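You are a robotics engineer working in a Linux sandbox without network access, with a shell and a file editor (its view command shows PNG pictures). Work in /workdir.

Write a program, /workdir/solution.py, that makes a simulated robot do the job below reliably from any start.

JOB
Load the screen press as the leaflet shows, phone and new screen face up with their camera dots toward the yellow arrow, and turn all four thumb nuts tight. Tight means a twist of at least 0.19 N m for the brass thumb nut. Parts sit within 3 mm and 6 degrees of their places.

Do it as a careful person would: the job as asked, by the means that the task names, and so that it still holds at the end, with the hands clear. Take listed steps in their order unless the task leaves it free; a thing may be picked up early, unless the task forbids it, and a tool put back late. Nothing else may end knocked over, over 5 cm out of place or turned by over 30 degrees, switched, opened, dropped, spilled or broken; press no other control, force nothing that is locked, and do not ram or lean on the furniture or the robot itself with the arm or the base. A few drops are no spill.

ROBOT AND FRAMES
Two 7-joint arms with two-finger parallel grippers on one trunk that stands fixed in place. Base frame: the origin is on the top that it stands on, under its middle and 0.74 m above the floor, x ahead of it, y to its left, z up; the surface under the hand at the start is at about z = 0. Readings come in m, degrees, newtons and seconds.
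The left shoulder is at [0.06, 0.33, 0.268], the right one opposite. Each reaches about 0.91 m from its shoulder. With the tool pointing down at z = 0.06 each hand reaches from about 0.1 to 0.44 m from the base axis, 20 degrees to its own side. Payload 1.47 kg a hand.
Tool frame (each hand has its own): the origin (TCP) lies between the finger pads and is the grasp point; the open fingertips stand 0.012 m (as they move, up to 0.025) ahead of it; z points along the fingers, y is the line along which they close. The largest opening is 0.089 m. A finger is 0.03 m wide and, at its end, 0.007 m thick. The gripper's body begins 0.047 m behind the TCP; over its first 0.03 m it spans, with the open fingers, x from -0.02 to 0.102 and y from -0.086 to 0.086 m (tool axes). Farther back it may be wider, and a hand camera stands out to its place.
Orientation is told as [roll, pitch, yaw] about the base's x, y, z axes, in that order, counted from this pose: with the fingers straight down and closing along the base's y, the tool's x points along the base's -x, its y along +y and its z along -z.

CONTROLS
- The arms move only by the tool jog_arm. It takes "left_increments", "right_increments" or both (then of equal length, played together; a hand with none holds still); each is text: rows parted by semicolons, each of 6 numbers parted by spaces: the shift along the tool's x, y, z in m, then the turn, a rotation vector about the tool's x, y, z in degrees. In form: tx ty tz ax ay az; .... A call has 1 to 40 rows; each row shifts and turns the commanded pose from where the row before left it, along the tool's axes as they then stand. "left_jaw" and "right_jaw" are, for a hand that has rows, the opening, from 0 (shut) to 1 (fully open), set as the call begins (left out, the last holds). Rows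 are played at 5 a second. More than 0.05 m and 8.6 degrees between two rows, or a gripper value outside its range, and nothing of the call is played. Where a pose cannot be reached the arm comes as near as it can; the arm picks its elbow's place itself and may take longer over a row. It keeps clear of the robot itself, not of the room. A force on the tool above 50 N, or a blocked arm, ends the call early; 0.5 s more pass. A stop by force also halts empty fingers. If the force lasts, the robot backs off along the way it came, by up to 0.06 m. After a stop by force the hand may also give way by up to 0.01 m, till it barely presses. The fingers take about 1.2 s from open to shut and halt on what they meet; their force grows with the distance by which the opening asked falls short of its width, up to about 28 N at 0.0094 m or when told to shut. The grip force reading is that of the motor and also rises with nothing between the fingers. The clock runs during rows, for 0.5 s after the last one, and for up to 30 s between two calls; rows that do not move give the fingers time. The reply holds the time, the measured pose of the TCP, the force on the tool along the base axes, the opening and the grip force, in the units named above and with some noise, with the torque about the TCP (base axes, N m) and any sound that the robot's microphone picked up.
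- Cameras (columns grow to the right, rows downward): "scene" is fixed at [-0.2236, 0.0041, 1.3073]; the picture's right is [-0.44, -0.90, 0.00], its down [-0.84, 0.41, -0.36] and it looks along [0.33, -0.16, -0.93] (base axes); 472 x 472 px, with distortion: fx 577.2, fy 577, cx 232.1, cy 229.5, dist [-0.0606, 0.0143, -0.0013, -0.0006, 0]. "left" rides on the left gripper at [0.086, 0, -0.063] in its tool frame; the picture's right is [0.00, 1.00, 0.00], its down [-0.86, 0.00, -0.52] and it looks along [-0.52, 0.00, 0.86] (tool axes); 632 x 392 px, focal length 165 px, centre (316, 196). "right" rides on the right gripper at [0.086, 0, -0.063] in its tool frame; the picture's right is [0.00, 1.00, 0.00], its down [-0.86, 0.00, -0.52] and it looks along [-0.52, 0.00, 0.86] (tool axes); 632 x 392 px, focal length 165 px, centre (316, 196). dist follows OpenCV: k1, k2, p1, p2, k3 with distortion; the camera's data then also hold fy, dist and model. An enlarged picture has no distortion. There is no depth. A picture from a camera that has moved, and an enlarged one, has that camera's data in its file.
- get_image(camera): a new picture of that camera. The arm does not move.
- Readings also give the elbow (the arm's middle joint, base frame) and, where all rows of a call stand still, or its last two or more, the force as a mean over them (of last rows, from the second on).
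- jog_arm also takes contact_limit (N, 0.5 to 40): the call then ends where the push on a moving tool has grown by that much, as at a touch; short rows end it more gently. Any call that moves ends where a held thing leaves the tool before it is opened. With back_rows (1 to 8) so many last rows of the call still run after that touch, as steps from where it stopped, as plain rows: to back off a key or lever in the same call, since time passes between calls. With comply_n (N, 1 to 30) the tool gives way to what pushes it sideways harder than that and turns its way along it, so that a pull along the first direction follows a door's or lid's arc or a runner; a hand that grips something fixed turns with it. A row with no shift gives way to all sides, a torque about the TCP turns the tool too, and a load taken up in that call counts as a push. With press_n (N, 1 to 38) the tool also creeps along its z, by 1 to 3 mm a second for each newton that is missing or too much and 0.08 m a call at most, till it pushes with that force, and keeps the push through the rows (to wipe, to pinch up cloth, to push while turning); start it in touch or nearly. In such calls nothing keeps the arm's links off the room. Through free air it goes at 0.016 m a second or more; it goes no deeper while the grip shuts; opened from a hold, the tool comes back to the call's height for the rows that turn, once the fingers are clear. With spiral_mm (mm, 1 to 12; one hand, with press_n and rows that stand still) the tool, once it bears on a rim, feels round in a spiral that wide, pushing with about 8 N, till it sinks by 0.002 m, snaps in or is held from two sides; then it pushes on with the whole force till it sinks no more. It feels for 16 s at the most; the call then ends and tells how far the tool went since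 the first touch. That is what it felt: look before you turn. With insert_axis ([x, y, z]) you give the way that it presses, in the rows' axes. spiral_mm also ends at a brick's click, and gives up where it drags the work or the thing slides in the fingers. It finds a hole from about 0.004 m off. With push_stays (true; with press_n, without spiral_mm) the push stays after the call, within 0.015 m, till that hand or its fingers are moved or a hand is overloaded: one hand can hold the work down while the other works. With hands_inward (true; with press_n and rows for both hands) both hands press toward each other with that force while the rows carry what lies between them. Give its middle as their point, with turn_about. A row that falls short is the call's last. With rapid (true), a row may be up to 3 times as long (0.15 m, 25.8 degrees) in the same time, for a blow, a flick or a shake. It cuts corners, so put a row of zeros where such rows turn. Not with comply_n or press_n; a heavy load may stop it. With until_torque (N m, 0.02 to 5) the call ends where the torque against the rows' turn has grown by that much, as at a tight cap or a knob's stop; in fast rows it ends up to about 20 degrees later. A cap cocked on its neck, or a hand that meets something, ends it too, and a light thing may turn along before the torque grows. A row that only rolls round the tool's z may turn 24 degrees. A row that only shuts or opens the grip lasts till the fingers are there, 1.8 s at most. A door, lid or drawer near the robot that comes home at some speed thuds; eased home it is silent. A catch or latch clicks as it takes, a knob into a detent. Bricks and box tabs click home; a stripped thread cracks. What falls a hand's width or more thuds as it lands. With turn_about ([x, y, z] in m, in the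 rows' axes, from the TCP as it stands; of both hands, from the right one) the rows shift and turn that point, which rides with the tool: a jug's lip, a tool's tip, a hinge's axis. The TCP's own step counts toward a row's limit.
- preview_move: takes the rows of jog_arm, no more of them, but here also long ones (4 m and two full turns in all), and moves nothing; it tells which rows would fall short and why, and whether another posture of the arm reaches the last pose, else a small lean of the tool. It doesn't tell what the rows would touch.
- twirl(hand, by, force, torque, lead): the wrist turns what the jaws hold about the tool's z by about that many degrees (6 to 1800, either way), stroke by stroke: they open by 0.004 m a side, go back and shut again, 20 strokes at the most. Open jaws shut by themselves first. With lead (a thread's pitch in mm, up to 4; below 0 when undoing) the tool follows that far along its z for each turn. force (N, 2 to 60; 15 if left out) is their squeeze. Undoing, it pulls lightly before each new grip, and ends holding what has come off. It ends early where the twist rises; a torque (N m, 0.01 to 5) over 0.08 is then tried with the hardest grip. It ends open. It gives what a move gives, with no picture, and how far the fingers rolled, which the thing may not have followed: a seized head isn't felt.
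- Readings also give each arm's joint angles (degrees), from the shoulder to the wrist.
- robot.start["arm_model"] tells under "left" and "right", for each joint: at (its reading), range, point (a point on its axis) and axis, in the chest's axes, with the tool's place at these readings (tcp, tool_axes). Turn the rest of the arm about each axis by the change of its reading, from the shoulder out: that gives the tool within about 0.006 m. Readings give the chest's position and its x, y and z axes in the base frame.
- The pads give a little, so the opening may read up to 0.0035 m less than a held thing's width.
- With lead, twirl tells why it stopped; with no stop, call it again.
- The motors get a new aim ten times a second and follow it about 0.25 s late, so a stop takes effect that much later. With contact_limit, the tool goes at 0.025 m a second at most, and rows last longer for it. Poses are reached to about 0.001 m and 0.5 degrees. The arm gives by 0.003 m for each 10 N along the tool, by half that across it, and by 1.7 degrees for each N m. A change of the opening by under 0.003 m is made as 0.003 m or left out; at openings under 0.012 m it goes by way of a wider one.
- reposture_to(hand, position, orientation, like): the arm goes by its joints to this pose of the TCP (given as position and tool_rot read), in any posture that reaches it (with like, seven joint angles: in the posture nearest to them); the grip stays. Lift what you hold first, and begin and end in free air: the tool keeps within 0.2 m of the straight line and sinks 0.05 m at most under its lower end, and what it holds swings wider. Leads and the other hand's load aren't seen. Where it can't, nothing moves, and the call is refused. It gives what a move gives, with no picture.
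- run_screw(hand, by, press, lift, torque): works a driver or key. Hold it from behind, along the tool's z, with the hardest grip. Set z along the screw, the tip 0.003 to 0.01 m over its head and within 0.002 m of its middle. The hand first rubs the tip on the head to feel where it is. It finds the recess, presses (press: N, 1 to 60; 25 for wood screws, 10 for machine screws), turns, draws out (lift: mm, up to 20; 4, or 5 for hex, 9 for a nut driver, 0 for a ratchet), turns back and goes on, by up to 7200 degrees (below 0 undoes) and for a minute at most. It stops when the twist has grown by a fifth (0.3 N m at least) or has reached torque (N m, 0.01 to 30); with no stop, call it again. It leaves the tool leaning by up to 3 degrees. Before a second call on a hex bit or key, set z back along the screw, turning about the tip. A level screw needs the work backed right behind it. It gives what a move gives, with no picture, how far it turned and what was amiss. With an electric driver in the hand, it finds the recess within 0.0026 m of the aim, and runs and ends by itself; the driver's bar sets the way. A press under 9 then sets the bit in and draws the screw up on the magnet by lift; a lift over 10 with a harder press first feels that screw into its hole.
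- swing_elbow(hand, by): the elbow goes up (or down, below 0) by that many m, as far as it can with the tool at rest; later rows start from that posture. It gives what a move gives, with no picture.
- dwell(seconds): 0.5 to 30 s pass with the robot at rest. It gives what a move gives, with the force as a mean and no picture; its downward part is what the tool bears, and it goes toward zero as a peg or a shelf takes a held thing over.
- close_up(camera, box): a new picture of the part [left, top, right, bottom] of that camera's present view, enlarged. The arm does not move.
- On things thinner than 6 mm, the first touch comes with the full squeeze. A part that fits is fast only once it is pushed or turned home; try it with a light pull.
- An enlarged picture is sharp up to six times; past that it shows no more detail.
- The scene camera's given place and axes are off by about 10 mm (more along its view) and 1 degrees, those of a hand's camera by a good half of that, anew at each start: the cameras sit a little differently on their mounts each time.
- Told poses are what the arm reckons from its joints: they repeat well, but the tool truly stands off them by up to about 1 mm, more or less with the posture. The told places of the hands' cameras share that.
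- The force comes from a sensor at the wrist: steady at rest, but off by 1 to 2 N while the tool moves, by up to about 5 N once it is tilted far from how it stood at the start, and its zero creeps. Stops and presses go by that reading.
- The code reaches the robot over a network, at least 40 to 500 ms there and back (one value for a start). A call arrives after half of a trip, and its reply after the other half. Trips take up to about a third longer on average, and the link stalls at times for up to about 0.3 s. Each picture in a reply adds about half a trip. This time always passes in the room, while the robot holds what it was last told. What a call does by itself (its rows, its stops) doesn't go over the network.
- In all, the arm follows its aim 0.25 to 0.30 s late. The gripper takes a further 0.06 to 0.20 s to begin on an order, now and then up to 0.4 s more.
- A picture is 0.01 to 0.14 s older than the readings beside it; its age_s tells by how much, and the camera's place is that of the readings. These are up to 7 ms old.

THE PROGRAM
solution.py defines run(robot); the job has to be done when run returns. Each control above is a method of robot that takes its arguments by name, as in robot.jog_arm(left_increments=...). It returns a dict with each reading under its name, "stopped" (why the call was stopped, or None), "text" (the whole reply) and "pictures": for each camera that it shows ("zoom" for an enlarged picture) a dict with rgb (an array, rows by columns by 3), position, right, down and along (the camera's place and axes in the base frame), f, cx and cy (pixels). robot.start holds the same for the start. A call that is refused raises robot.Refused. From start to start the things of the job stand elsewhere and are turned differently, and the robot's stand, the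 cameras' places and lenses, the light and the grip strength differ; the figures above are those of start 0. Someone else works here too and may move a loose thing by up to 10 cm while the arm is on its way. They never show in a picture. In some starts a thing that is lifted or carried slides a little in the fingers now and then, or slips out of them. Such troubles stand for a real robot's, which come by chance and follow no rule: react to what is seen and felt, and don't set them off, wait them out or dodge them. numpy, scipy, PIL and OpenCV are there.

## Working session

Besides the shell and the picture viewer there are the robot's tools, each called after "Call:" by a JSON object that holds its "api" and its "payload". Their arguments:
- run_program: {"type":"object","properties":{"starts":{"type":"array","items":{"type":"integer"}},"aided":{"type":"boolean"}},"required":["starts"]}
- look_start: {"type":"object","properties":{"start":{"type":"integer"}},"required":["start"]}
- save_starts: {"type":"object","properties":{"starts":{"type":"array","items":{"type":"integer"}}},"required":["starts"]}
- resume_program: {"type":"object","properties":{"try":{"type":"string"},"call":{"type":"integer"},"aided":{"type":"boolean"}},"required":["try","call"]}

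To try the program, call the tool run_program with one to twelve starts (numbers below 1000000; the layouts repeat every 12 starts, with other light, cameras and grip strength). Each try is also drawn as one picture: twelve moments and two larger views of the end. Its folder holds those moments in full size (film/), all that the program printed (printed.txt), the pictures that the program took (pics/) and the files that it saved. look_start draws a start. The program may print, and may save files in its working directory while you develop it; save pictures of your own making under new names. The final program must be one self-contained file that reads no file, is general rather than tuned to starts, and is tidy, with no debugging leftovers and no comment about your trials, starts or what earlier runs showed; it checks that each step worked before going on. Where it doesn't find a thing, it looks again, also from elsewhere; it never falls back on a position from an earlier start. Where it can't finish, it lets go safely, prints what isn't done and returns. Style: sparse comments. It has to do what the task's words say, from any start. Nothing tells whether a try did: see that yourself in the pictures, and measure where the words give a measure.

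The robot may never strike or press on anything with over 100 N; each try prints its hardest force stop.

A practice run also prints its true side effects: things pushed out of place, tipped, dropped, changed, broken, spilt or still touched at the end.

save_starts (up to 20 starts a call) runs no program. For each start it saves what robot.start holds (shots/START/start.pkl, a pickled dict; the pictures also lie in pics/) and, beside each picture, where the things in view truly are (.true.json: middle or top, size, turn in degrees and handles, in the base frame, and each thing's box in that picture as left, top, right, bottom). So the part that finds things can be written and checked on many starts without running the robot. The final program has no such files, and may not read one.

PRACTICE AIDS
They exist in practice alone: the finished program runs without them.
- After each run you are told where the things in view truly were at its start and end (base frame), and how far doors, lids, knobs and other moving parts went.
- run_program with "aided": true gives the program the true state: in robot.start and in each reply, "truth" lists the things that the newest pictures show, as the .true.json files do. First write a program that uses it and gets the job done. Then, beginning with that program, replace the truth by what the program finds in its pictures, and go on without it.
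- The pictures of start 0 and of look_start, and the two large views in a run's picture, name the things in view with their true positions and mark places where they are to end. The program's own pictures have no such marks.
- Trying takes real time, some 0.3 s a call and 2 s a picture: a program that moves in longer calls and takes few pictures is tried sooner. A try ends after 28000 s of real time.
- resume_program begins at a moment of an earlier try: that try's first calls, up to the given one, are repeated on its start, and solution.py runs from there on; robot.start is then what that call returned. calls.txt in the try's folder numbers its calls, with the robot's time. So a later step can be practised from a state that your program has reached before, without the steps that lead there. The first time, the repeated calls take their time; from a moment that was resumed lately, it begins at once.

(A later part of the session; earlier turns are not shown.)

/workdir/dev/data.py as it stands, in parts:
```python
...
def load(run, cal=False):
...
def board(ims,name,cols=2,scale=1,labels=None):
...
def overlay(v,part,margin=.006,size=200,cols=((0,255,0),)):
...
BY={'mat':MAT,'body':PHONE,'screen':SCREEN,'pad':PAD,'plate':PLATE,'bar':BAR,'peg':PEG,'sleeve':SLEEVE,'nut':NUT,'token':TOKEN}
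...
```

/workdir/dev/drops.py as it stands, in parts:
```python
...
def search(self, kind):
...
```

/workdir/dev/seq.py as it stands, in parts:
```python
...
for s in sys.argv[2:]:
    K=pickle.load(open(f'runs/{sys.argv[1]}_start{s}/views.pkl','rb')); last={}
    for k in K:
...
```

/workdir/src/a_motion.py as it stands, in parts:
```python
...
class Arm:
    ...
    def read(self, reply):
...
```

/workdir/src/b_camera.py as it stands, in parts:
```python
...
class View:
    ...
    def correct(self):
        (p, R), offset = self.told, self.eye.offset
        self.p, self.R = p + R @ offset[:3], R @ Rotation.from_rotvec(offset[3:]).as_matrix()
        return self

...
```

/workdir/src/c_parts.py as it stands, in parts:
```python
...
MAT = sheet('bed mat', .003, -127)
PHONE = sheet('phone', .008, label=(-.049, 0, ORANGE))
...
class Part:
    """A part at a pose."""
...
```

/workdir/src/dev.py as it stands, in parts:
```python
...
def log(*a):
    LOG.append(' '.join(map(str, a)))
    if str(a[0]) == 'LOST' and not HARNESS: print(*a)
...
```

```bash
cd /workdir && sed -n 300,317p src/c_parts.py; sed -n 1,50p src/d_find.py; cat src/dev.py; cat dev/drops.py; cat dev/ed.py dev/lg.py dev/world.py dev/data.py
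```

```text
    def confirm(self, view, press, mark):
        scores = self.scores(view, press, mark, 12)
        log('   mark', mark, (np.array(np.unravel_index(scores.argmax(), scores.shape)) - 12) * .4, scores.max().round(2))  #DEV
        return scores[8:-8, 8:-8].max() > max(.58, scores.max() - .01)

    def locate(self, views, press):
        """The press, sought round a guess; its match is that of the less clear mark."""
        for reach, step, angles in (110, 3, np.arange(-90, 90, 2)), (8, 1, np.arange(-2.4, 2.5, .2)):
            found = []
            for angle in angles:
                turned = Part(PRESS, press.p, press.R @ turn(UP, angle))
                both = np.array([np.max([self.scores(view, turned, mark, reach, step) for view in views], 0) for mark in (0, 1)])
                k = np.unravel_index(both.sum(0).argmax(), both.shape[1:])
                turned.p, turned.match = turned.at(np.r_[np.array(k) - reach, 0] * step * self.CELL), both[:, k[0], k[1]].min()
                found.append((both[:, k[0], k[1]].sum(), turned))
            press = max(found, key=lambda pair: pair[0])[1]
        return press


# ---------------------------------------------------------------- finding things

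class Plan:
    """A picture laid flat at the height z, in which the outlines of flat shapes are sought."""

    def __init__(self, view, z, cell, reach=.33):
        x, y = (np.arange(c - reach, c + reach, cell) for c in view.p[:2])
        self.P = np.dstack([*np.meshgrid(x, y, indexing='ij'), np.full((len(x), len(y)), z)])
        self.cell, self.seen = cell, view.sees(self.P)
        tones = cv2.GaussianBlur(view.sample(view.pixel(self.P)), (0, 0), .6)
        self.slopes = [g * self.seen[..., None] * 3 for g in np.gradient(tones, axis=(0, 1))]

    def edge(self, outward, signed):
        """How clear an edge across this direction is; a signed one has to be lighter inside."""
        (x, y), (a, b) = self.slopes, outward[:2].astype(np.float32)
        if signed:
            return np.clip((-(x[..., 0] * a + y[..., 0] * b) - .5 * np.abs(x[..., 0] * b - y[..., 0] * a)) / .4, -1, 1)
        along, across = (np.sqrt(np.einsum('ijk,ijk->ij', g, g)) for g in (x * a + y * b, x * b - y * a))
        return np.clip((along - across) / .2, 0, 1)

    def score(self, sides, signed):
        """For each place, the mean clearness along sides given as (points, outward direction)."""
        total = np.zeros(self.seen.shape, np.float32)
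        for points, outward in sides:
            edge = self.edge(outward, signed)
            for i, j in np.rint(points[:, :2] / self.cell).astype(int):
                total += np.roll(edge, (-i, -j), (0, 1))
        return total / sum(len(points) for points, _ in sides)

    def peaks(self, score, least, apart):
        tops = (score >= cv2.dilate(score, np.ones((int(apart / self.cell) * 2 + 1,) * 2))) & (score > least) & self.seen
        return sorted(zip(*np.nonzero(tops)), key=lambda k: -score[k])

    def rectangles(self, length, width, signed, step, least):
        """Middle and heading of each likely rectangle."""
        scores = []
        for angle in range(0, 180, step):
            along, across = level(angle), level(angle + 90)
            spread = np.linspace(-.38, .38, 9)[:, None]
            sides = [(s * width / 2 * across + spread * length * along, s * across) for s in (-1, 1)]
            sides += [(s * length / 2 * along + spread[::2] * width * across, s * along) for s in (-1, 1)]
            scores.append(self.score(sides if signed else [(np.r_[a[0], b[0]], a[1]) for a, b in (sides[:2], sides[2:])], signed))
        return [(self.P[k], step * np.argmax([score[k] for score in scores]))
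                for k in self.peaks(np.max(scores, 0), least, width / 8)[:24]]

    def washers(self, outer, inner):
        ways = circle(1, count=12)
        sides = [(np.array([outer * way, -inner * way]), way) for way in ways]


import pickle, time, types, sys, base64, zlib
REFUSAL = 200
np.set_printoptions(precision=4, suppress=True, linewidth=200)
LOG, HARNESS = [], []
def log(*a):
    LOG.append(' '.join(map(str, a)))
    if str(a[0]) == 'LOST' and not HARNESS: print(*a)
KEPT, SNAPS, TAG, CALLS, STATE = [], {}, [''], [0], None
def keep(view):
    if TAG[0] is not None: KEPT.append(dict(n=len(KEPT), call=CALLS[0], tag=TAG[0], arm=view.eye.arm.name, rgb=cv2.imencode('.png', view.rgb)[1].tobytes(), f=view.f, centre=view.centre, told=view.told, tool=(*view.tool, view.opening), offset=view.eye.offset.copy(), truth=getattr(view.eye, 'truth', None), q=view.eye.arm.q))
def dump():
    open('log.txt', 'w').write('\n'.join(LOG) + '\n'); print(collections.Counter(l[8:50] for l in LOG if l.startswith('TROUBLE')))
    pickle.dump(KEPT, open('views.pkl', 'wb')); pickle.dump(SNAPS, open('snaps.pkl', 'wb'))
class Counted:
    def __init__(s, robot):
        s.robot, s.Refused, s.start = robot, robot.Refused, robot.start
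        if STATE: s.start = dict(pickle.loads(zlib.decompress(base64.b85decode(STATE)))['start'], **{k: v for k, v in robot.start.items() if k != 'pictures'})
    def __getattr__(s, name):
        def call(**k):
            CALLS[0] += 1
            r = getattr(s.robot, name)(**k)
            if r.get('stopped') and 'as was asked' not in r['stopped'] and 'spiral_mm' not in k and name != 'twirl': log('STOP', CALLS[0], name, r['stopped'][:200])
            for l in r['text'].split('\n'):
                if 'sound' in l or 'heard' in l or 'microphone' in l: log('SOUND', CALLS[0], l[:120])
            return r
        return call
BYNAME = {k.name: k for k in KINDS + (PRESS,)}
def pack(p): return p and (p.kind.name, p.p, p.R, p.match, p.tries, p.face_down)
def unpack(t):
    if t: p = Part(BYNAME[t[0]], t[1], t[2]); p.match = t[3]; p.tries = t[4] if len(t) > 4 else 0; p.face_down = len(t) > 5 and t[5]; return p
def snapshot(job):
    start = {'pictures': {}}
    for a in job.arms:
        pic = job.robot.start['pictures'][a.name]
        start.update({k: v for k, v in a.reply.items() if k.startswith(a.name)})
        start['pictures'][a.name] = dict(pic, rgb=np.zeros_like(pic['rgb'][:1, :1]))
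    SNAPS[CALLS[0]] = dict(start=start, n=len(job.fitted), fitted=[job.places.index(p) for p in job.fitted], rests=[pack(p) for p in job.rests], doubt=job.in_doubt, loose=[pack(p) for p in job.loose], leaflet=job.room.leaflet, last={k.name: p for k, p in job.last_seen.items()}, clues=[(c.kind.name, *c[1:]) for c in job.clues], places=[pack(p) for p in job.places], call=CALLS[0],
        arms=[dict(press=pack(a.press), jaw=a.jaw, marks=a.marks.patches, eye={k: v for k, v in vars(a.eye).items() if k not in ('arm', 'truth')}) for a in job.arms])
def restore(job):
    if not STATE: return False
    s = pickle.loads(zlib.decompress(base64.b85decode(STATE)))
    job.places = [unpack(p) for p in s['places']]
    job.fitted, job.rests, job.in_doubt = [job.places[k] for k in s['fitted']], [unpack(p) for p in s['rests']], s['doubt']
    job.loose, job.room.leaflet, CALLS[0] = [unpack(p) for p in s['loose']], s['leaflet'], s['call']
    job.last_seen, job.clues = {BYNAME[k]: p for k, p in s['last'].items()}, [Clue(BYNAME[c[0]], *c[1:]) for c in s['clues']]
    for a, d in zip(job.arms, s['arms']): a.press, a.jaw = unpack(d['press']), d['jaw']; vars(a.eye).update(d['eye']); a.marks = Marks.__new__(Marks); a.marks.patches = d['marks']
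    for k in s['views']:
        p, R = k['told']
        v = View(dict(rgb=cv2.imdecode(np.frombuffer(k['rgb'], np.uint8), 1), f=k['f'], cx=k['centre'][0] + .5, cy=k['centre'][1] + .5, position=p, right=R[:, 0], down=R[:, 1], along=R[:, 2]), getattr(job, k['arm']).eye)
        KEPT[-1]['tag'] = 'survey'; job.overview.append(v)
    return True

RNG, DROP = [None], [None]
_pick, _follow, _follow_up, _search, _advance, _run = Job.pick, Arm.follow, Job.follow_up, Job.search, Job.advance, run
def let_fall(arm, places=(), axes=()):
    jaw = arm.jaw
    log('DROP', arm.held.kind.name, arm.p.round(3), 'call', CALLS[0])
    _follow(arm, places, axes, 4, **{arm.name + '_jaw': (arm.opening + .012) / OPEN}); arm.grip(jaw)
    arm.reply['stopped'] = 'forced drop'
def pick(self, part, place):
    if RNG[0] is None: RNG[0] = np.random.default_rng(int(self.robot.start['pictures'].get('scene', dict(rgb=np.ones(1)))['rgb'].sum()))
    DROP[0] = None
    arm = _pick(self, part, place)
    if place and not getattr(place, 'dropped', False) and not part.astray:
        place.dropped = True
        if part.kind in BACKS and RNG[0].random() < .15:
            log('FLIP', part.kind.name); self.set_aside(self.turn_over(arm)); raise Trouble('forced flip')
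        if RNG[0].random() < {PEG: .15, SLEEVE: .2, NUT: .3, TOKEN: .6, BAR: .7}.get(part.kind, .55):
            u = RNG[0].random()
            if u < .12: let_fall(arm); raise Trouble('forced drop')
            DROP[0] = RNG[0].random() if u < .9 else 1.
    return arm
def follow(self, places, axes, rest=1, **o):
    if self.held and DROP[0] is not None and len(places) > 2 and not o and min(p[2] for p in places) > .11:
        n = max(1, round(DROP[0] * len(places))); DROP[0] = None
        _follow(self, places[:n], axes[:n], 0); let_fall(self, places[n:n + 2], axes[n:n + 2]); return self.reply
    return _follow(self, places, axes, rest, **o)
def follow_up(self, clue):
    _follow_up(self, clue)
    T = self.hands_for(clue.p)[0].eye.truth or []
    log('  truth', [(t['centre'], t['tilt']) for t in T if clue.kind.name.split()[-1] in t['name'] and np.abs((t['centre'] - clue.p)[:2]).max() < clue.reach])
def search(self, kind):
    if self.searches[kind] > 1:
        log('GIVEN UP', kind.name); print('GIVEN UP', kind.name)
        self.searches[kind] = 0
        gone = [p for p in self.todo if p.kind is kind][-1]
        self.places.remove(gone)
        if kind in SHEETS:
            for p in self.todo:
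                if p.kind in (*SHEETS, BAR, NUT): p.p[2] -= kind.height * (p.kind in SHEETS)
    else:
        _search(self, kind); self.clues = self.clues[:6]
def advance(self):
    if CALLS[0] > 1500: raise Hopeless('cap')
    if self.todo: _advance(self)
def run(robot):
    if 'truth' in robot.start:
        HARNESS.append(1)
        Job.pick, Arm.follow, Job.follow_up, Job.search, Job.advance = pick, follow, follow_up, search, advance
        Job.tighten = lambda self, nut: 0
        Job.tighten_all = lambda self: 0
    _run(robot)
A,B,C,D,J=['/workdir/src/'+x+'.py' for x in 'a_motion b_camera c_parts d_find e_job'.split()]
def sub(f,a,b,n=1):
    s=open(f).read(); assert s.count(a)>=1,(f,a); open(f,'w').write(s.replace(a,b) if n==0 else s.replace(a,b,n))
def between(f,a,b,new):
    s=open(f).read(); i=s.index(a); j=s.index(b,i) if b else len(s); open(f,'w').write(s[:i]+new+s[j:])
import sys,re,glob
f=glob.glob(f'/workdir/runs/*_start{sys.argv[1]}')[-1]+'/log.txt'
L=[l.rstrip() for l in open(f) if not l.startswith(('preview','refused','   mark','   held','  peg','   twirl','PRESS'))]
L=[re.sub(r' +',' ',re.sub(r'np\.(float64|True_|False_)(\(([^)]*)\))?',lambda m:m[3] or m[1][0],l).replace('array','')).replace('[ ','[').replace(' ]',']').replace('0.','.') for l in L]
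pat,nth,n=sys.argv[2],int(sys.argv[3]),int(sys.argv[4]); w=int(sys.argv[5]) if len(sys.argv)>5 else 170
k0=[k for k,l in enumerate(L) if re.search(pat,l)][nth]
for k in range(k0,min(len(L),k0+n)): print(k,L[k][:w])
exec(open('/workdir/dev/data.py').read())
def world(run,call=None):
    S=pickle.load(open(f'/workdir/runs/{run}/snaps.pkl','rb')); s=S[call or sorted(S)[0]]
    job=Job(Fake(0)); job.room.leaflet=s['leaflet']; job.loose=[unpack(p) for p in s['loose']]
    job.rests=[unpack(p) for p in s['rests']]; job.fitted=[job.places[k] for k in s['fitted']]
    for a,d in zip(job.arms,s['arms']): a.press=unpack(d['press']); setq(a,a.home_posture(a.usual))
    V,E=load(run,True); job.overview=[v for v in V if v.tag=='survey']; job.views=V
    return job
exec(open('/workdir/dev/fake.py').read())
from PIL import Image
def keep(v): pass
def load(run, cal=False):
    d=glob.glob(f'/workdir/runs/{run}')[0] if glob.glob(f'/workdir/runs/{run}') else glob.glob(f'/workdir/runs/*_start{run}')[-1]
    K=pickle.load(open(d+'/views.pkl','rb'))
    eyes={n:types.SimpleNamespace(offset=np.zeros(6),gains=np.ones(3,np.float32),arm=types.SimpleNamespace(name=n),axes=None,place=None) for n in ('left','right')}
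    V=[]
    for k in K:
        e=eyes[k['arm']]; e.arm.p,e.arm.R,e.arm.opening=k['tool']
        if cal: e.offset=K[[i for i,j in enumerate(K) if j['arm']==k['arm']][-1]]['offset']
        p,R=k['told']; e.axes=e.arm.R.T@R; e.place=(p-e.arm.p)@e.arm.R
        v=View(dict(rgb=cv2.imdecode(np.frombuffer(k['rgb'],np.uint8),1),f=k['f'],cx=k['centre'][0]+.5,cy=k['centre'][1]+.5,position=p,right=R[:,0],down=R[:,1],along=R[:,2]),e)
        v.call,v.held=k['call'],k.get('held'); v.tag,v.truth,v.n,v.arm,v.q=k['tag'],k['truth'],k['n'],k['arm'],k['q']; V.append(v)
    for n in eyes:
        S=[v for v in V if v.arm==n and v.tag=="survey"]
        if S: balance(eyes[n],S[:4])
    return V,eyes
def board(ims,name,cols=2,scale=1,labels=None):
    ims=[np.ascontiguousarray(np.clip(i,0,255).astype(np.uint8)) for i in ims]
    ims=[cv2.cvtColor(i,cv2.COLOR_GRAY2RGB) if i.ndim==2 else i for i in ims]
    if scale!=1: ims=[cv2.resize(i,None,fx=scale,fy=scale,interpolation=cv2.INTER_AREA if scale<1 else cv2.INTER_CUBIC) for i in ims]
    h=max(i.shape[0] for i in ims); w=max(i.shape[1] for i in ims)
    W=np.zeros((h*((len(ims)+cols-1)//cols),w*cols,3),np.uint8)
    for k,i in enumerate(ims):
        if labels: cv2.putText(i,str(labels[k]),(3,12),0,.4,(255,255,0),1)
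        W[h*(k//cols):h*(k//cols)+i.shape[0],w*(k%cols):w*(k%cols)+i.shape[1]]=i
    Image.fromarray(W).save('/workdir/v/'+name+'.png')
def overlay(v,part,margin=.006,size=200,cols=((0,255,0),)):
    parts=part if isinstance(part,list) else [part]
    uv=v.pixel(parts[0].at(parts[0].kind.hull)); c=(uv.min(0)+uv.max(0))/2; r=np.ptp(uv,axis=0).max()/2+margin/v.grain(parts[0].p); k=size/2/r
    M=np.array([[k,0,size/2-k*c[0]],[0,k,size/2-k*c[1]]]); im=cv2.warpAffine(v.rgb,M,(size,size),flags=cv2.INTER_CUBIC)
    im=(255*(im/255.)**.7).astype(np.uint8)
    for part,col in zip(parts,cols):
        for P,t in part.edges():
            pts,_=outline(v,part.at(P),48)
            for q in v.pixel(pts)@M[:,:2].T+M[:,2]: cv2.circle(im,tuple((q*16).astype(int)),10,col,-1,cv2.LINE_AA,4)
    return im
def loadc(s):
    V,eyes=load(f'01[23]_start{s}'); C=pickle.load(open('/workdir/dev/cal.pkl','rb'))
    for n in eyes: eyes[n].offset=C[s,n][0]
    for v in V: v.correct()
    return V,{n:Part(PRESS,*C[s,n][1:]) for n in eyes}
BY={'mat':MAT,'body':PHONE,'screen':SCREEN,'pad':PAD,'plate':PLATE,'bar':BAR,'peg':PEG,'sleeve':SLEEVE,'nut':NUT,'token':TOKEN}
def true_part(t):
    k=BY[t['name'].split()[-1]]
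    return Part(k,np.r_[t['centre'][:2],t['foot_top_z'][0]+k.height/2],turn(UP,t['yaw']+90*(t['size'][1]>.1)))
def ortho(v,part,z,hx,hy,cell):
    X,Y=np.meshgrid(np.arange(-hx,hx,cell),np.arange(hy,-hy,-cell)); uv=v.pixel(part.at(np.dstack([X,Y,0*X+z]))).astype(np.float32)
    return cv2.remap(v.rgb,uv,None,cv2.INTER_CUBIC)
def visits(V):
    for a,b in zip(V,V[1:]):
        if a.tag.startswith('hover') and b.tag.startswith('near'):
            T=[t for t in a.truth if t['name']==a.tag[6:]]
            t=min(T,key=lambda t:np.linalg.norm(t['centre']-a.tool[0]),default=None)
            if t and np.linalg.norm((t['centre']-a.tool[0])[:2])<.004: yield a,b,true_part(t)
import re
def presses(run):
    out={}
    for l in open(f'/workdir/runs/{run}/log.txt'):
        if l.startswith('calibrated'):
            b=re.findall(r'\[([^\]]*)\]',l); p=np.array(b[2].split(),float); yaw=float(l.split(']')[3].split()[0]); out[l.split()[1]]=Part(PRESS,p,turn(UP,yaw))
    return out
```

```bash
cd /workdir && for s in 213 217 222; do echo "=== $s"; python dev/lg.py $s 'DROP bed mat' 0 34 190; done
```

```text
=== 213
36 DROP bed mat [.209 -.094 .124] call 266
37 TROUBLE forced drop
38 LOST bed mat [.2237 -.146 .1253]
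39 search bed mat [.224 -.146 .125] 3 call 280 [(([.2045, -.0723, .0124]), ([-. , -.28, .96]), .75, True, ''), (([.2038, -.073 , .0175]), ([., ., 1.]), .6, True, '')]
40  truth [([.206, -.072, .011], 161)]
41 over bed mat [.205 -.072 .012] 3 call 289 [(([.2051, -.0716, .0112]), ([. , -.32, .95]), .83, True, ''), (([.2051, -.0716, .0112]), ([. , -.32, .95]), .83, True, ''), (([.2047, -.0698, .0035
42  truth [([.206, -.072, .011], 161)]
43 bed mat [.205 -.072 .011] [. -.32 .95] .83 try 1 call 289
44  take right [1. . -1.] [-. .7 11.2] .0559 .0605 True [175. -56. -93. 142. 11. -63. -49.]
45  touched 15.5 [.1 -.3 15.2] [-.2 .2 .5]
46 TROUBLE the fingers meet something beside the bed mat
47 over bed mat [.205 -.072 .011] 3 call 308 [(([.2051, -.0714, .0114]), ([.01, -.33, .95]), .81, True, ''), (([.1924, -.0717, .0114]), ([-. , -.33, .95]), .49, True, ''), (([.1944, -.0701, .00
48  truth [([.206, -.072, .011], 161)]
49 bed mat [.205 -.071 .011] [.01 -.33 .95] .81 try 2 call 308
50  take right [1. -. -.] [-12. .7 1.9] .0558 .0605 True [174. -57. -93. 14. 11. -63. -52.]
51  touched 14.2 [-.3 .8 13.9] [-.2 .5 1.4]
52 TROUBLE the fingers meet something beside the bed mat
53 over bed mat [.205 -.071 .011] 3 call 322 [(([.2051, -.0714, .0112]), ([. , -.32, .95]), .84, True, ''), (([.2368, -.0708, .011]), ([.01, -.32, .95]), .37, True, '')]
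54  truth [([.206, -.072, .011], 161)]
55 bed mat [.205 -.071 .011] [. -.32 .95] .84 try 3 call 322
56  take right [1. . .] [-12. .7 11.2] .0559 .0605 True [175. -48. -97. 14. 116. -56. -57.]
57  touched 14.4 [.6 .5 14.2] [-.7 .6 .]
58 TROUBLE the fingers meet something beside the bed mat
59 over bed mat [.205 -.071 .011] 3 call 352 [(([.2051, -.0715, .0109]), ([. , -.32, .95]), .82, True, ''), (([.1916, -.0717, .0106]), ([.01, -.32, .95]), .47, True, ''), (([.2051, -.0698, .003
60  truth [([.206, -.072, .011], 161)]
61 bed mat [.205 -.072 .011] [. -.32 .95] .82 try 4 call 352
62  take right [1. . -.] [-. .7 11.5] .0559 .0605 True [175. -56. -93. 142. 11. -62. -49.]
63  touched 15.1 [.4 .3 14.9] [-.8 .7 .3]
64 TROUBLE the fingers meet something beside the bed mat
65 over bed mat [.205 -.072 .011] 3 call 369 [(([.2051, -.0714, .0115]), ([. , -.32, .95]), .83, True, ''), (([.2046, -.0697, .0036]), ([., ., 1.]), .49, True, '')]
66  truth [([.206, -.072, .011], 161)]
67 bed mat [.205 -.071 .011] [. -.32 .95] .83 try 5 call 369
68  take right [1. . -.] [-. .7 1.9] .0559 .0605 True [175. -56. -93. 142. 111. -62. -5.]
69  touched 14.8 [-.5 .4 14.6] [-1. .7 .6]
=== 217
89 DROP bed mat [.189 -.061 .125] call 505
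90 SOUND 506 heard: thud
91 TROUBLE forced drop
92 LOST bed mat [.2053 -.1048 .1253]
93 search bed mat [.205 -.105 .125] 3 call 519 [(([.1848, -.0691, .011]), ([.06, -.26, .96]), .7, True, ''), (([.1847, -.0685, .0121]), ([., ., 1.]), .63, True, '')]
94  truth [([.183, -.069, .011], 19)]
95 over bed mat [.185 -.069 .011] 3 call 528 [(([.1847, -.069 , .0113]), ([.07, -.31, .95]), .81, True, ''), (([.1985, -.0663, .0114]), ([.07, -.32, .95]), .49, True, ''), (([.167 , -.0726, .01
96  truth [([.183, -.069, .011], 19)]
97 bed mat [.185 -.069 .011] [.07 -.31 .95] .81 try 1 call 528
98  take right [12. 7. 11.] [-23.3 1.1 22.6] .0578 .0631 True [163. -72. -87. 14. 111. -66. -72.]
99  touched 5.8 [.1 -.2 5.9] [-.9 .6 1.3]
100 TROUBLE the fingers meet something beside the bed mat
101 over bed mat [.185 -.069 .011] 3 call 544 [(([.1847, -.0692, .0113]), ([.07, -.32, .95]), .8, True, ''), (([.174 , -.0714, .0114]), ([.06, -.33, .94]), .5, True, ''), (([.183 , -.068 , .0015
102  truth [([.183, -.069, .011], 19)]
103 bed mat [.185 -.069 .011] [.07 -.32 .95] .8 try 2 call 544
104  take right [12. 8. 11.] [-11.4 1.1 2.7] .0578 .0631 True [162. -6. -89. 142. 118. -56. -75.]
105  touched 6.3 [.3 -.2 6.3] [-.6 1.3 2.]
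106 TROUBLE the fingers meet something beside the bed mat
107 over bed mat [.185 -.069 .011] 3 call 574 [(([.1845, -.0692, .0111]), ([.07, -.31, .95]), .79, True, ''), (([.1845, -.0692, .0111]), ([.07, -.31, .95]), .79, True, ''), (([.2039, -.0653, .01
108  truth [([.183, -.069, .011], 19)]
109 bed mat [.184 -.069 .011] [.07 -.31 .95] .79 try 3 call 574
110  take right [12. 7. 11.] [-35.2 1.1 24.5] .0578 .0631 True [163. -7. -88. 138. 112. -65. -75.]
111  touched 5.6 [-.2 -1.5 5.4] [-.7 .3 1.5]
112 TROUBLE the fingers meet something beside the bed mat
113 over bed mat [.184 -.069 .011] 3 call 592 [(([.1845, -.0689, .0112]), ([.07, -.31, .95]), .82, True, ''), (([.1844, -.0685, .0145]), ([., ., 1.]), .5, True, '')]
114  truth [([.183, -.069, .011], 19)]
115 bed mat [.185 -.069 .011] [.07 -.31 .95] .82 try 4 call 592
116  take right [12. -4. 2.] [-4. .7 17.5] .0559 .0631 True [174. -72. -94. 127. 123. -71. -79.]
117  touched 3.6 [-.1 .7 2.9] [-.4 1.7 1.1]
118 TROUBLE the fingers meet something beside the bed mat
119 over bed mat [.185 -.069 .011] 3 call 610 [(([.1847, -.0689, .0112]), ([.07, -.3 , .95]), .82, True, ''), (([.1841, -.0671, .0042]), ([., ., 1.]), .49, True, '')]
120  truth [([.183, -.069, .011], 18)]
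121 bed mat [.185 -.069 .011] [.07 -.3 .95] .82 try 5 call 610
122  take right [12. 7. 11.] [-35.2 1. 24.4] .0578 .0661 True [163. -7. -88. 138. 112. -66. -74.]
=== 222
34 DROP bed mat [.189 -.113 .125] call 244
35 TROUBLE forced drop
36 LOST bed mat [.2164 -.1525 .1255]
37 search bed mat [.216 -.152 .126] 3 call 258 [(([.2023, -.0955, .0144]), ([.05, .44, .9]), .75, True, ''), (([.2024, -.0955, .0147]), ([.05, .44, .9]), .71, True, '')]
38  truth [([.203, -.095, .014], 26)]
39 over bed mat [.202 -.095 .014] 3 call 267 [(([.2024, -.0958, .0135]), ([.04, .43, .9]), .71, True, ''), (([.2024, -.0958, .0135]), ([.04, .43, .9]), .71, True, ''), (([.2016, -.0946, .0162])
40  truth [([.203, -.095, .014], 26)]
41 bed mat [.202 -.096 .014] [.04 .43 .9] .71 try 1 call 267
42 TROUBLE there is no way to grip the bed mat
43 bed mat [.202 -.096 .014] [.04 .43 .9] .71 try 2 call 267
44 TROUBLE there is no way to grip the bed mat
45 bed mat [.202 -.096 .014] [.04 .43 .9] .71 try 3 call 267
46 TROUBLE there is no way to grip the bed mat
47 bed mat [.202 -.096 .014] [.04 .43 .9] .71 try 4 call 267
48 TROUBLE there is no way to grip the bed mat
49 bed mat [.202 -.096 .014] [.04 .43 .9] .71 try 5 call 267
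50 TROUBLE there is no way to grip the bed mat
51 bed mat [.202 -.096 .014] [.04 .43 .9] .71 try 6 call 267
52 TROUBLE there is no way to grip the bed mat
53 AUDIT 4 []
54  check bed mat [.9 -1.6 .1] .0 .23 False
55  check bed mat [-1.7 1.1 .1] .3 .15 False
56  check bed mat [.1 1.5 -.] 1.5 .06 False
57  check bed mat [3.1 -.7 .1] .4 .16 False
58 search bed mat [.216 -.152 .126] 3 call 294 [(([.2023, -.0958, .0144]), ([.05, .44, .9]), .76, False, ''), (([.2063, -.0965, .0214]), ([.06, .51, .86]), .39, True, '')]
59  truth [([.203, -.095, .014], 26)]
60 search bed mat [.19 -.13 .] 3 call 303 [(([.2019, -.0955, .0154]), ([.04, .44, .9]), .78, False, ''), (([.1974, -.0951, .0232]), ([.03, .53, .85]), .46, True, ''), (([.1687, -.0928, .0156]),
61  truth [([.203, -.095, .014], 26)]
62 over bed mat [.197 -.095 .023] 3 call 312 [(([.2024, -.0956, .0138]), ([.04, .43, .9]), .73, False, ''), (([.2159, -.0967, .0135]), ([.05, .43, .9]), .47, False, ''), (([.2006, -.0978, .0026
63  truth [([.203, -.095, .014], 26)]
64 search bed mat [.38 -.13 .] 3 call 321 [(([.2025, -.0955, .0137]), ([.02, .45, .89]), .44, False, '')]
65  truth []
66 search bed mat [.19 -.32 .] 3 call 331 []
67  truth []
```

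```bash
cd /workdir && cat dev/t52.py; cat dev/t53.py; cat dev/fake.py; ls dev
```

```text
exec(open('dev/data.py').read())
ims=[];lab=[]
for s,p,calls in ((204,[.238,-.244,.032],(1055,1064)),(208,[.303,-.208,.025],(902,911))):
    V,E=load(f'039_start{s}',True)
    for v in V:
        if 'cross bar' in v.tag and any(0<=c-v.call<9 for c in calls):
            v.correct(); ims.append(overlay(v,Part(BAR,p),.03,cols=())); lab.append(f'{s} {v.call}')
board(ims,'a',6,1,lab)
exec(open('dev/world.py').read())
import time
for s,p,c in ((204,[.238,-.244,.032],1064),(204,[.238,-.244,.032],1055),(204,[.238,-.244,.032],988),(208,[.303,-.208,.025],911),(208,[.303,-.208,.025],826)):
    job=world(f'039_start{s}',max(k for k in pickle.load(open(f'runs/039_start{s}/snaps.pkl','rb')) if k<c))
    vs=[v.correct() for v in job.views if 'cross bar' in v.tag and 0<=c-v.call<9]; t=time.time()
    F=find_fallen(vs,BAR,np.array(p),.16 if 'search' in vs[0].tag else .07)
    print(s,c,[(f.p.round(4),round(heading(f.R[:,0])),f.R[:,2].round(2),round(f.match,2)) for f in F[:3]],round(time.time()-t))
    f=min(F[:3],key=lambda f:np.linalg.norm(f.p-p))
    if 'over' in vs[0].tag:
        w=next(job.grip_plans(f,None),None); print('  grip',w and (w.arm.name,w.arm.polar(w).round(2),f.seen_from(w).p.round(4)))
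        if w:
            a=w.arm; setq(a,w.q); a.hold(squared(f.seen_from(w))); a.opening=span(a.held); t=time.time()
            d=next(job.set_downs(a),None); print('  down',d and (d.p.round(3),a.polar(d).round(),a.held.within(d).p.round(3),a.held.within(d).R[:,2].round(2)),round(time.time()-t))
import pickle,time,sys,json,glob
for f in sorted(glob.glob('/workdir/src/[a-z]_*.py'))+['/workdir/src/dev.py']: exec(compile(open(f).read(),f,'exec'))
class Fake:
    class Refused(Exception): pass
    verbose=False
    def __init__(s,i): s.start=pickle.load(open(f'/workdir/shots/{i}/start.pkl','rb')); s.st=dict(s.start); s.n=0
    def reposture_to(s,hand,position,orientation,like):
        s.n+=1
        if s.verbose: print('   ',hand,np.round(position,3),np.round(orientation),np.round(like))
        s.st.update({hand+'_position':position,hand+'_tool_rot':orientation,hand+'_joint angles':like}); return dict(s.st)
def setq(A,q):
    p,R,_=forward(A.name,np.array(q,float))
    A.read(A.robot.reposture_to(A.name,p[0].tolist(),Rotation.from_matrix(R[0]*[-1,1,-1]).as_euler('xyz',degrees=True),list(q)))
def arms(i=0):
    rb=Fake(i); room=Room(); L,R=Arm(rb,'left',room),Arm(rb,'right',room); L.other,R.other=R,L
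    return rb,room,L,R
after.py
all.pkl
cal.pkl
cases.py
collect.py
data.py
droponly.py
drops.py
e1.py
e2.py
e3.py
ed.py
endtruth.py
ex_cam.py
ex_kin.py
ex_lib.py
fake.py
flip.py
held.py
last.py
leaf.pkl
lg.py
lower.py
mont.py
off0left.npy
off0r.npy
off0right.npy
probe.py
seq.py
sheets.pkl
sheets.py
show.py
sil.py
state.py
t1.py
t10.py
t11.py
t12.py
t13.py
t14.py
t15.py
t16.py
t17.py
t18.py
t19.py
t2.py
t20.py
t21.py
t22.py
t23.py
t24.py
t25.py
t26.py
t27.py
t28.py
t3.py
t30.py
t31.py
t32.py
t33.py
t34.py
t35.py
t36.py
t37.py
t38.py
t39.py
t4.py
t40.py
t41.py
t42.py
t43.py
t44.py
t45.py
t46.py
t47.py
t48.py
t49.py
t5.py
t50.py
t51.py
t52.py
t53.py
t54.py
t6.py
t7.py
t8.py
t9.py
trace.py
world.py
```

```bash
cd /workdir && cat > dev/t55.py <<'E'
exec(open('dev/data.py').read())
ims=[];lab=[]
for s,p,c,kind in ((213,[.205,-.072,.011],289,MAT),(217,[.185,-.069,.011],528,MAT),(222,[.202,-.096,.014],267,MAT)):
    V,E=load(f'040_start{s}',True)
    for v in V:
        if 'over' in v.tag and 0<=c-v.call<9:
            v.correct(); ims.append(overlay(v,Part(kind,p),.04,330,cols=())); lab.append(f'{s} {v.call}')
board(ims,'a',3,1,lab)
E
python dev/t55.py
```

```text
(no output)
```

View /workdir/v/a.png

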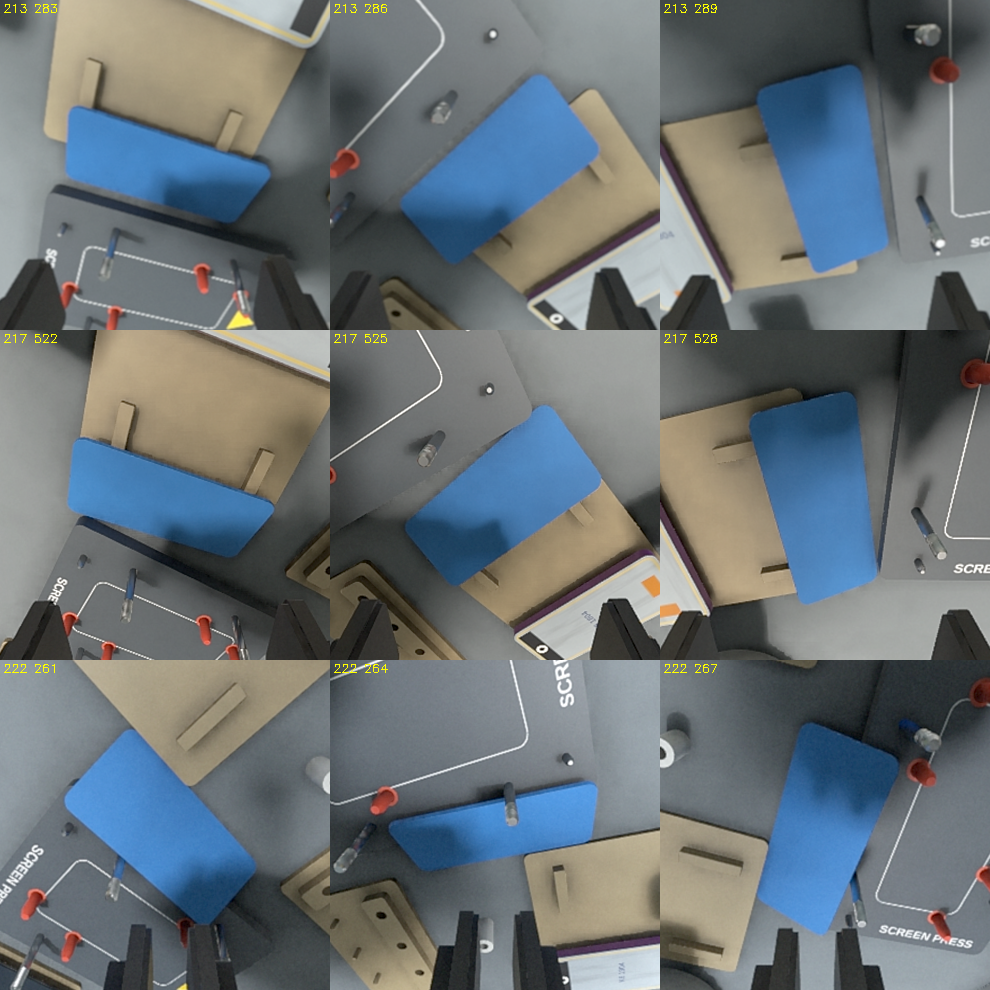

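View /workdir/start0/pics/000_scene.png

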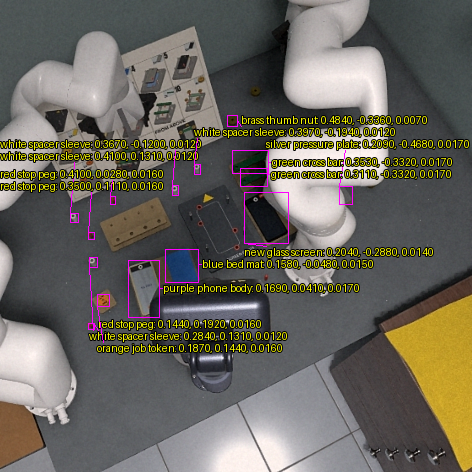

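```bash
cd /workdir && for s in 212 213 214 215 216 217 218 219 220 221 222 223; do echo "=== $s"; grep -E '^(DROP|GIVEN|TROUBLE|FLIP|STOP.*(50 N|blocked))' runs/040_start$s/log.txt | grep -v 'forced' | sed -E 's/TROUBLE (the |there is )?//; s/\[ */[/; s/0\././g' | cut -c1-60 | awk '{k=$0; if(k==p){n++}else{if(p!="")printf "%s%s | ",p,(n>1?" x" n:""); p=k;n=1}} END{print p (n>1?" x" n:"")}' | sed -E 's/DROP ([a-z]+ )?([a-z]+) \[[^]]*\] call ([0-9]+)/D:\2@\3/g; s/fingers meet something beside the [a-z]+ [a-z]+/meet/g; s/fingers do not close on the [a-z ]+/noclose /g; s/no way to grip the [a-z]+ [a-z]+/noway/g'; done
```

```text
=== 212
D:phone@295 | noway2 | D:screen@370 | D:pad@445 | meet | noclose | meet x4 | GIVEN UP cushion pad | D:plate@692 | D:bar@932 | stopped in row 5 (right hand): the held thing left the tool; | cross bar is not where it was | noway
=== 213
D:mat@266 | meet x6 | noclose | noway | meet | noclose | GIVEN UP bed mat | D:screen@601 | D:pad@676 | D:sleeve@879 | D:sleeve@951 | noclose | D:bar@1098 | GIVEN UP red peg | noway x6 | GIVEN UP cross bar | stopped in row 6 (right hand): the held thing left the tool; x2
=== 214
D:mat@264 | stopped in row 3 (right hand): the held thing left the tool; | noclose | stopped in row 3 (right hand): the held thing left the tool; | noclose 4 | D:phone@581 | D:screen@634 | D:pad@740 | D:plate@868 | D:sleeve@1117 | D:bar@1243 | cross bar does not go in
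=== 215
D:mat@259 | D:phone@306 | FLIP new screen | D:pad@634 | D:sleeve@830 | D:bar@1005 | noway x2 | meet | noclose | noway x2 | GIVEN UP cross bar | D:nut@1251
=== 216
D:peg@217 | noclose | D:mat@377 | D:screen@464 | D:sleeve@585 | white sleeve does not go in | D:sleeve@760
=== 217
D:peg@205 | meet x2 | stopped in row 7 (left hand): the held thing left the tool;  | D:mat@505 | meet x6 | noclose | GIVEN UP bed mat | D:phone@792 | D:screen@840 | noway x6 | GIVEN UP phone | GIVEN UP new screen | D:pad@1065 | cushion pad does not go in | stopped in row 12 (right hand): the held thing left the tool | cushion pad does not go in x4 | stopped in row 11 (right hand): the held thing left the tool
=== 218
D:phone@346 | D:sleeve@554 | meet | white sleeve is not where it was | D:bar@860 | meet | D:bar@953 | D:nut@1064 | D:token@1216 | meet x4 | STOP 1371 jog_arm stopped in row 3 (right hand): the force o | stopped in row 3 (right hand): the force on the tool passed  | STOP 1375 jog_arm stopped in row 3 (right hand): the force o | stopped in row 3 (right hand): the force on the tool passed  | GIVEN UP job token
=== 219
D:mat@258 | D:screen@449 | D:pad@598 | noclose 2 | stopped in row 14 (left hand): the held thing left the tool; | stopped in row 3 (right hand): the held thing left the tool; | stopped in row 12 (right hand): the held thing left the tool | cross bar is not where it was | D:nut@1181 | D:nut@1305 | meet | D:token@1506
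=== 220
D:peg@138 | FLIP new screen | D:plate@597 | meet x6 | noway x6 | GIVEN UP pressure plate | D:sleeve@927 | D:sleeve@1015 | cross bar is not where it was | stopped in row 6 (right hand): the held thing left the tool; | D:nut@1401 | right arm fell short x2 | STOP 1500 jog_arm stopped in row 2 (right hand): the arm was | D:nut@1500 | row 1 steps farther than a row can; nothing moved
=== 221
D:mat@261 | D:screen@353 | noclose 6 | GIVEN UP new screen | D:plate@730 | white sleeve has moved | D:bar@975 | D:nut@1129 | stopped in row 5 (right hand): the held thing left the tool; | D:token@1355
=== 222
D:mat@244 | noway x6 | GIVEN UP bed mat | D:phone@379 | FLIP new screen | stopped in row 4 (left hand): the held thing left the tool;  | D:bar@1055 | D:bar@1139 | D:nut@1418
=== 223
D:peg@201 | D:mat@414 | D:sleeve@704 | D:bar@926
```

```bash
cd /workdir && cat > dev/pics.py <<'E'
# usage: pics.py RUN start:kindword:after_call ...   shows the first close look at that kind after the call
exec(open('dev/data.py').read())
ims=[];lab=[]
for a in sys.argv[2:]:
    s,w,c=a.split(':'); c=int(c)
    V,E=load(f'{sys.argv[1]}_start{s}',True)
    vs=[v for v in V if v.tag.startswith('over') and w in v.tag and v.call>c][:3]
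    L=[l for l in open(f'runs/{sys.argv[1]}_start{s}/log.txt') if l.startswith('over') and w in l[:24] and int(re.search(r'call (\d+)',l)[1])>c][0]
    p=np.array(re.search(r'\[([^\]]*)\]',L)[1].split(),float); print(s,re.sub(r' +',' ',L.replace('array','').replace('np.float64',''))[:150])
    for v in vs:
        v.correct(); ims.append(overlay(v,Part(BY[w] if w in BY else PHONE,p),.035,230,cols=())); lab.append(f'{s} {v.call}')
board(ims,'a',6,1,lab)
E
python dev/pics.py 040 212:pad:445 221:screen:353 220:plate:597 213:bar:1098 215:bar:1005 218:token:1216 217:phone:792 217:screen:840 214:mat:264 212:phone:295
```

```text
212 over cushion pad [ 0.253 -0.273 0.02 ] 3 call 466 [(([ 0.254 , -0.2738, 0.0175]), ([-0.15, 0.12, 0.98]), (0.64), True, ''), (([ 0.254 , -0.2738, 0.017
221 over new screen [ 0.228 -0.258 0.016] 3 call 374 [(([ 0.2288, -0.2583, 0.0157]), ([ 0. , -0.09, 1. ]), (0.85), True, ''), (([ 0.2288, -0.2583, 0.0157]
220 over pressure plate [ 0.278 -0.271 0.017] 3 call 618 [(([ 0.2777, -0.2712, 0.0154]), ([-0.07, 0.3 , 0.95]), (0.92), True, ''), (([ 0.2778, -0.2712, 0.
213 over cross bar [ 0.297 -0.19 0.041] 3 call 1119 []

215 over cross bar [ 0.313 -0.19 0.017] 3 call 1026 [(([ 0.3138, -0.1902, 0.017 ]), ([0., 0., 1.]), (0.5), True, '')]

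218 over job token [ 0.251 -0.122 0.018] 3 call 1239 [(([ 0.2508, -0.1223, 0.0196]), ([-0.03, 0.03, 1. ]), (0.58), True, ''), (([ 0.2509, -0.1224, 0.0195]
217 over phone [ 0.233 -0.172 0.021] 3 call 815 [(([ 0.233 , -0.1725, 0.02 ]), ([0., 0., 1.]), (0.93), True, '')]

217 over new screen [ 0.233 -0.18 0.031] 3 call 861 [(([ 0.2332, -0.18 , 0.0311]), ([0.04, 0.24, 0.97]), (0.83), True, ''), (([ 0.2332, -0.18 , 0.0311]), 
214 over bed mat [ 0.227 -0.155 0.032] 3 call 287 [(([ 0.227 , -0.1541, 0.0297]), ([-0.01, -0.44, 0.9 ]), (0.7), True, ''), (([ 0.2273, -0.1516, 0.0175]),
212 over phone [ 0.202 -0.073 0.018] 3 call 318 [(([ 0.2018, -0.0727, 0.0168]), ([0., 0., 1.]), (0.9), True, '')]
```

View /workdir/v/a.png

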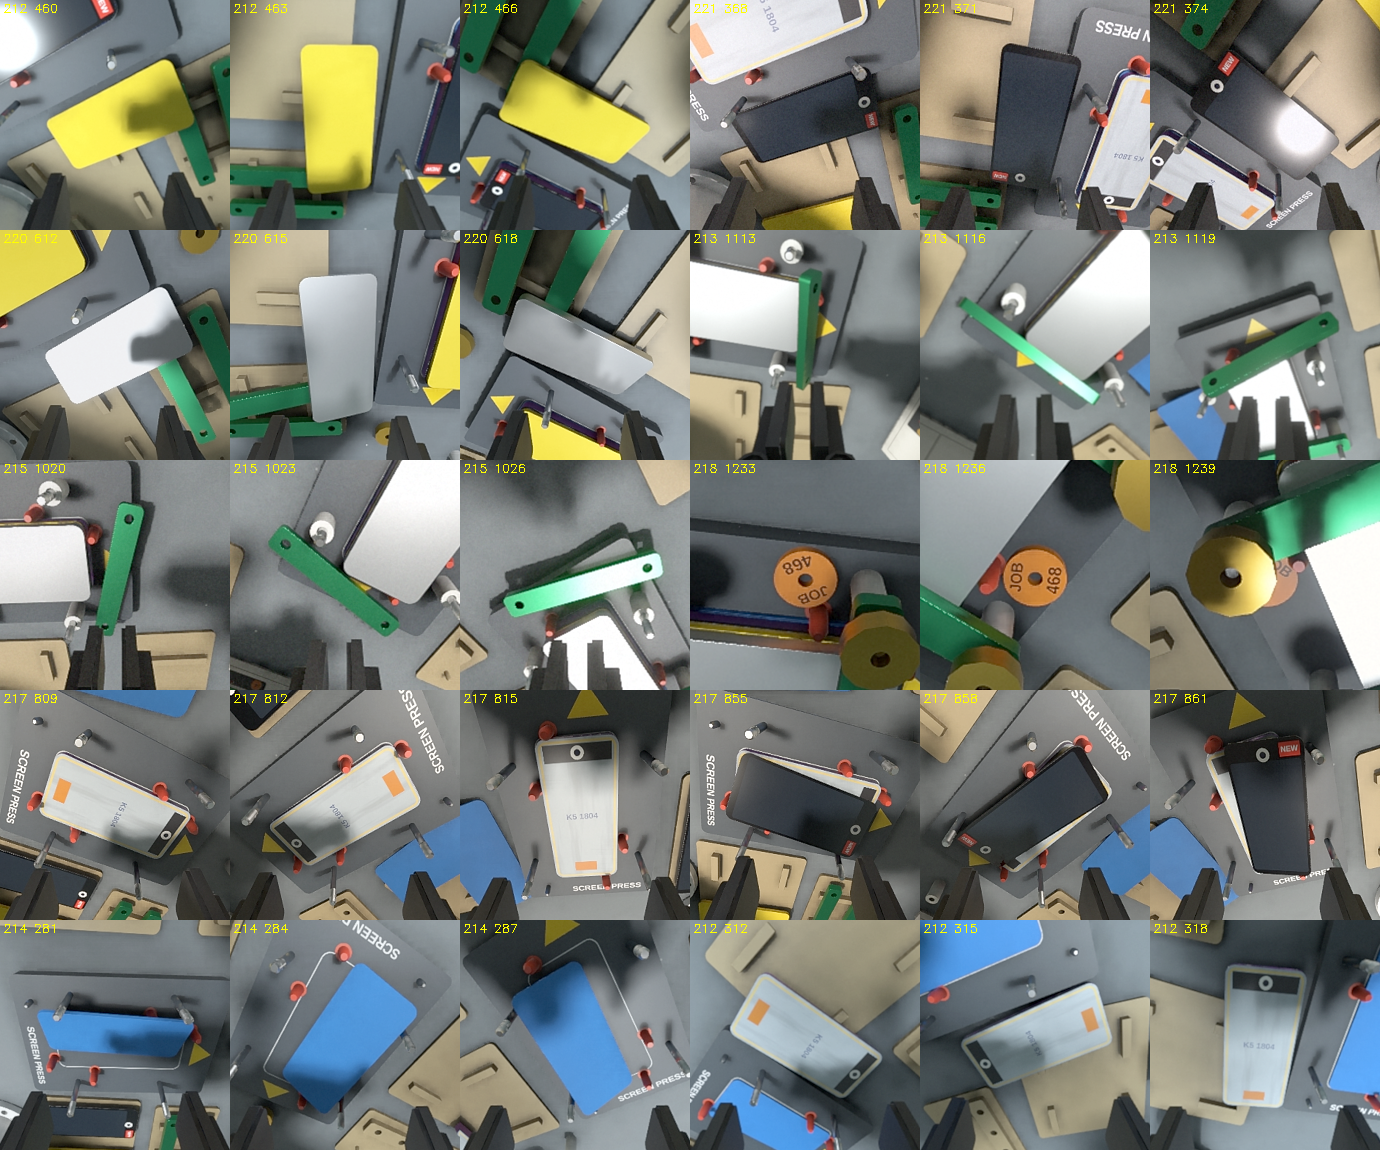

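```bash
cd /workdir && cat dev/state.py; cat dev/after.py | head -20; cat dev/droponly.py | head; sed -n '283,292p' runs/040_start213/calls.txt | cut -c1-150; python - <<'E'
import pickle
print(sorted(pickle.load(open('/workdir/runs/040_start213/snaps.pkl','rb')))[:20])
E
```

```text
import pickle,sys,base64,zlib,cv2,numpy as np
d='/workdir/runs/'+sys.argv[1]; S=pickle.load(open(d+'/snaps.pkl','rb'))
if len(sys.argv)<3: print({c:s['n'] for c,s in S.items()}); sys.exit()
s=S[int(sys.argv[2])]
s['views']=[dict(k,truth=None,rgb=cv2.imencode('.jpg',cv2.imdecode(np.frombuffer(k['rgb'],np.uint8),1))[1].tobytes()) for k in pickle.load(open(d+'/views.pkl','rb')) if k['tag']=='survey']
open('/tmp/state.py','w').write('STATE = %r\n'%base64.b85encode(zlib.compress(pickle.dumps(s))))
import sys,re
L=[l.rstrip() for l in open(f'/workdir/runs/{sys.argv[1]}/log.txt') if not l.startswith(('preview','refused','   mark','   held','  check','  peg'))]
L=[re.sub(r'np\.float64\(([^)]*)\)',r'\1',l).replace('array','').replace('  ',' ') for l in L]
i=[k for k,l in enumerate(L) if l.startswith(('DROP','LOST'))]
k0=i[0] if len(sys.argv)<4 else int(sys.argv[3])
for k in range(k0,min(len(L),k0+int(sys.argv[2]))): print(k,L[k][:230])

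RNG, DROP = [None], [None]
_follow = Arm.follow
def follow(self, places, axes, rest=1, **o):
    if self.held and DROP[0] is not None and len(places) > 2 and not o and min(p[2] for p in places) > .11:
        n = min(len(places) - 1, round(DROP[0] * len(places))); DROP[0] = None
        if n: _follow(self, places[:n], axes[:n], 0)
        log('DROP', self.held.kind.name, self.p.round(3), 'call', CALLS[0])
        _follow(self, places[n:n + 2], axes[n:n + 2], 3, **{self.name + '_jaw': (self.opening + .012) / OPEN})
        self.hold(None); self.jaw = self.opening; self.reply['stopped'] = 'forced drop'
283 394.7 s close_up
284 394.9 s preview_move
285 398.9 s jog_arm
286 398.9 s close_up
287 406.6 s jog_arm
288 406.7 s preview_move
289 407.9 s jog_arm
290 409.3 s jog_arm
291 410.5 s jog_arm
292 411.7 s jog_arm
[77, 110, 145, 190, 228, 280, 289, 308, 322, 352, 369, 383, 401, 419, 437, 455, 464, 486, 504, 528]
```

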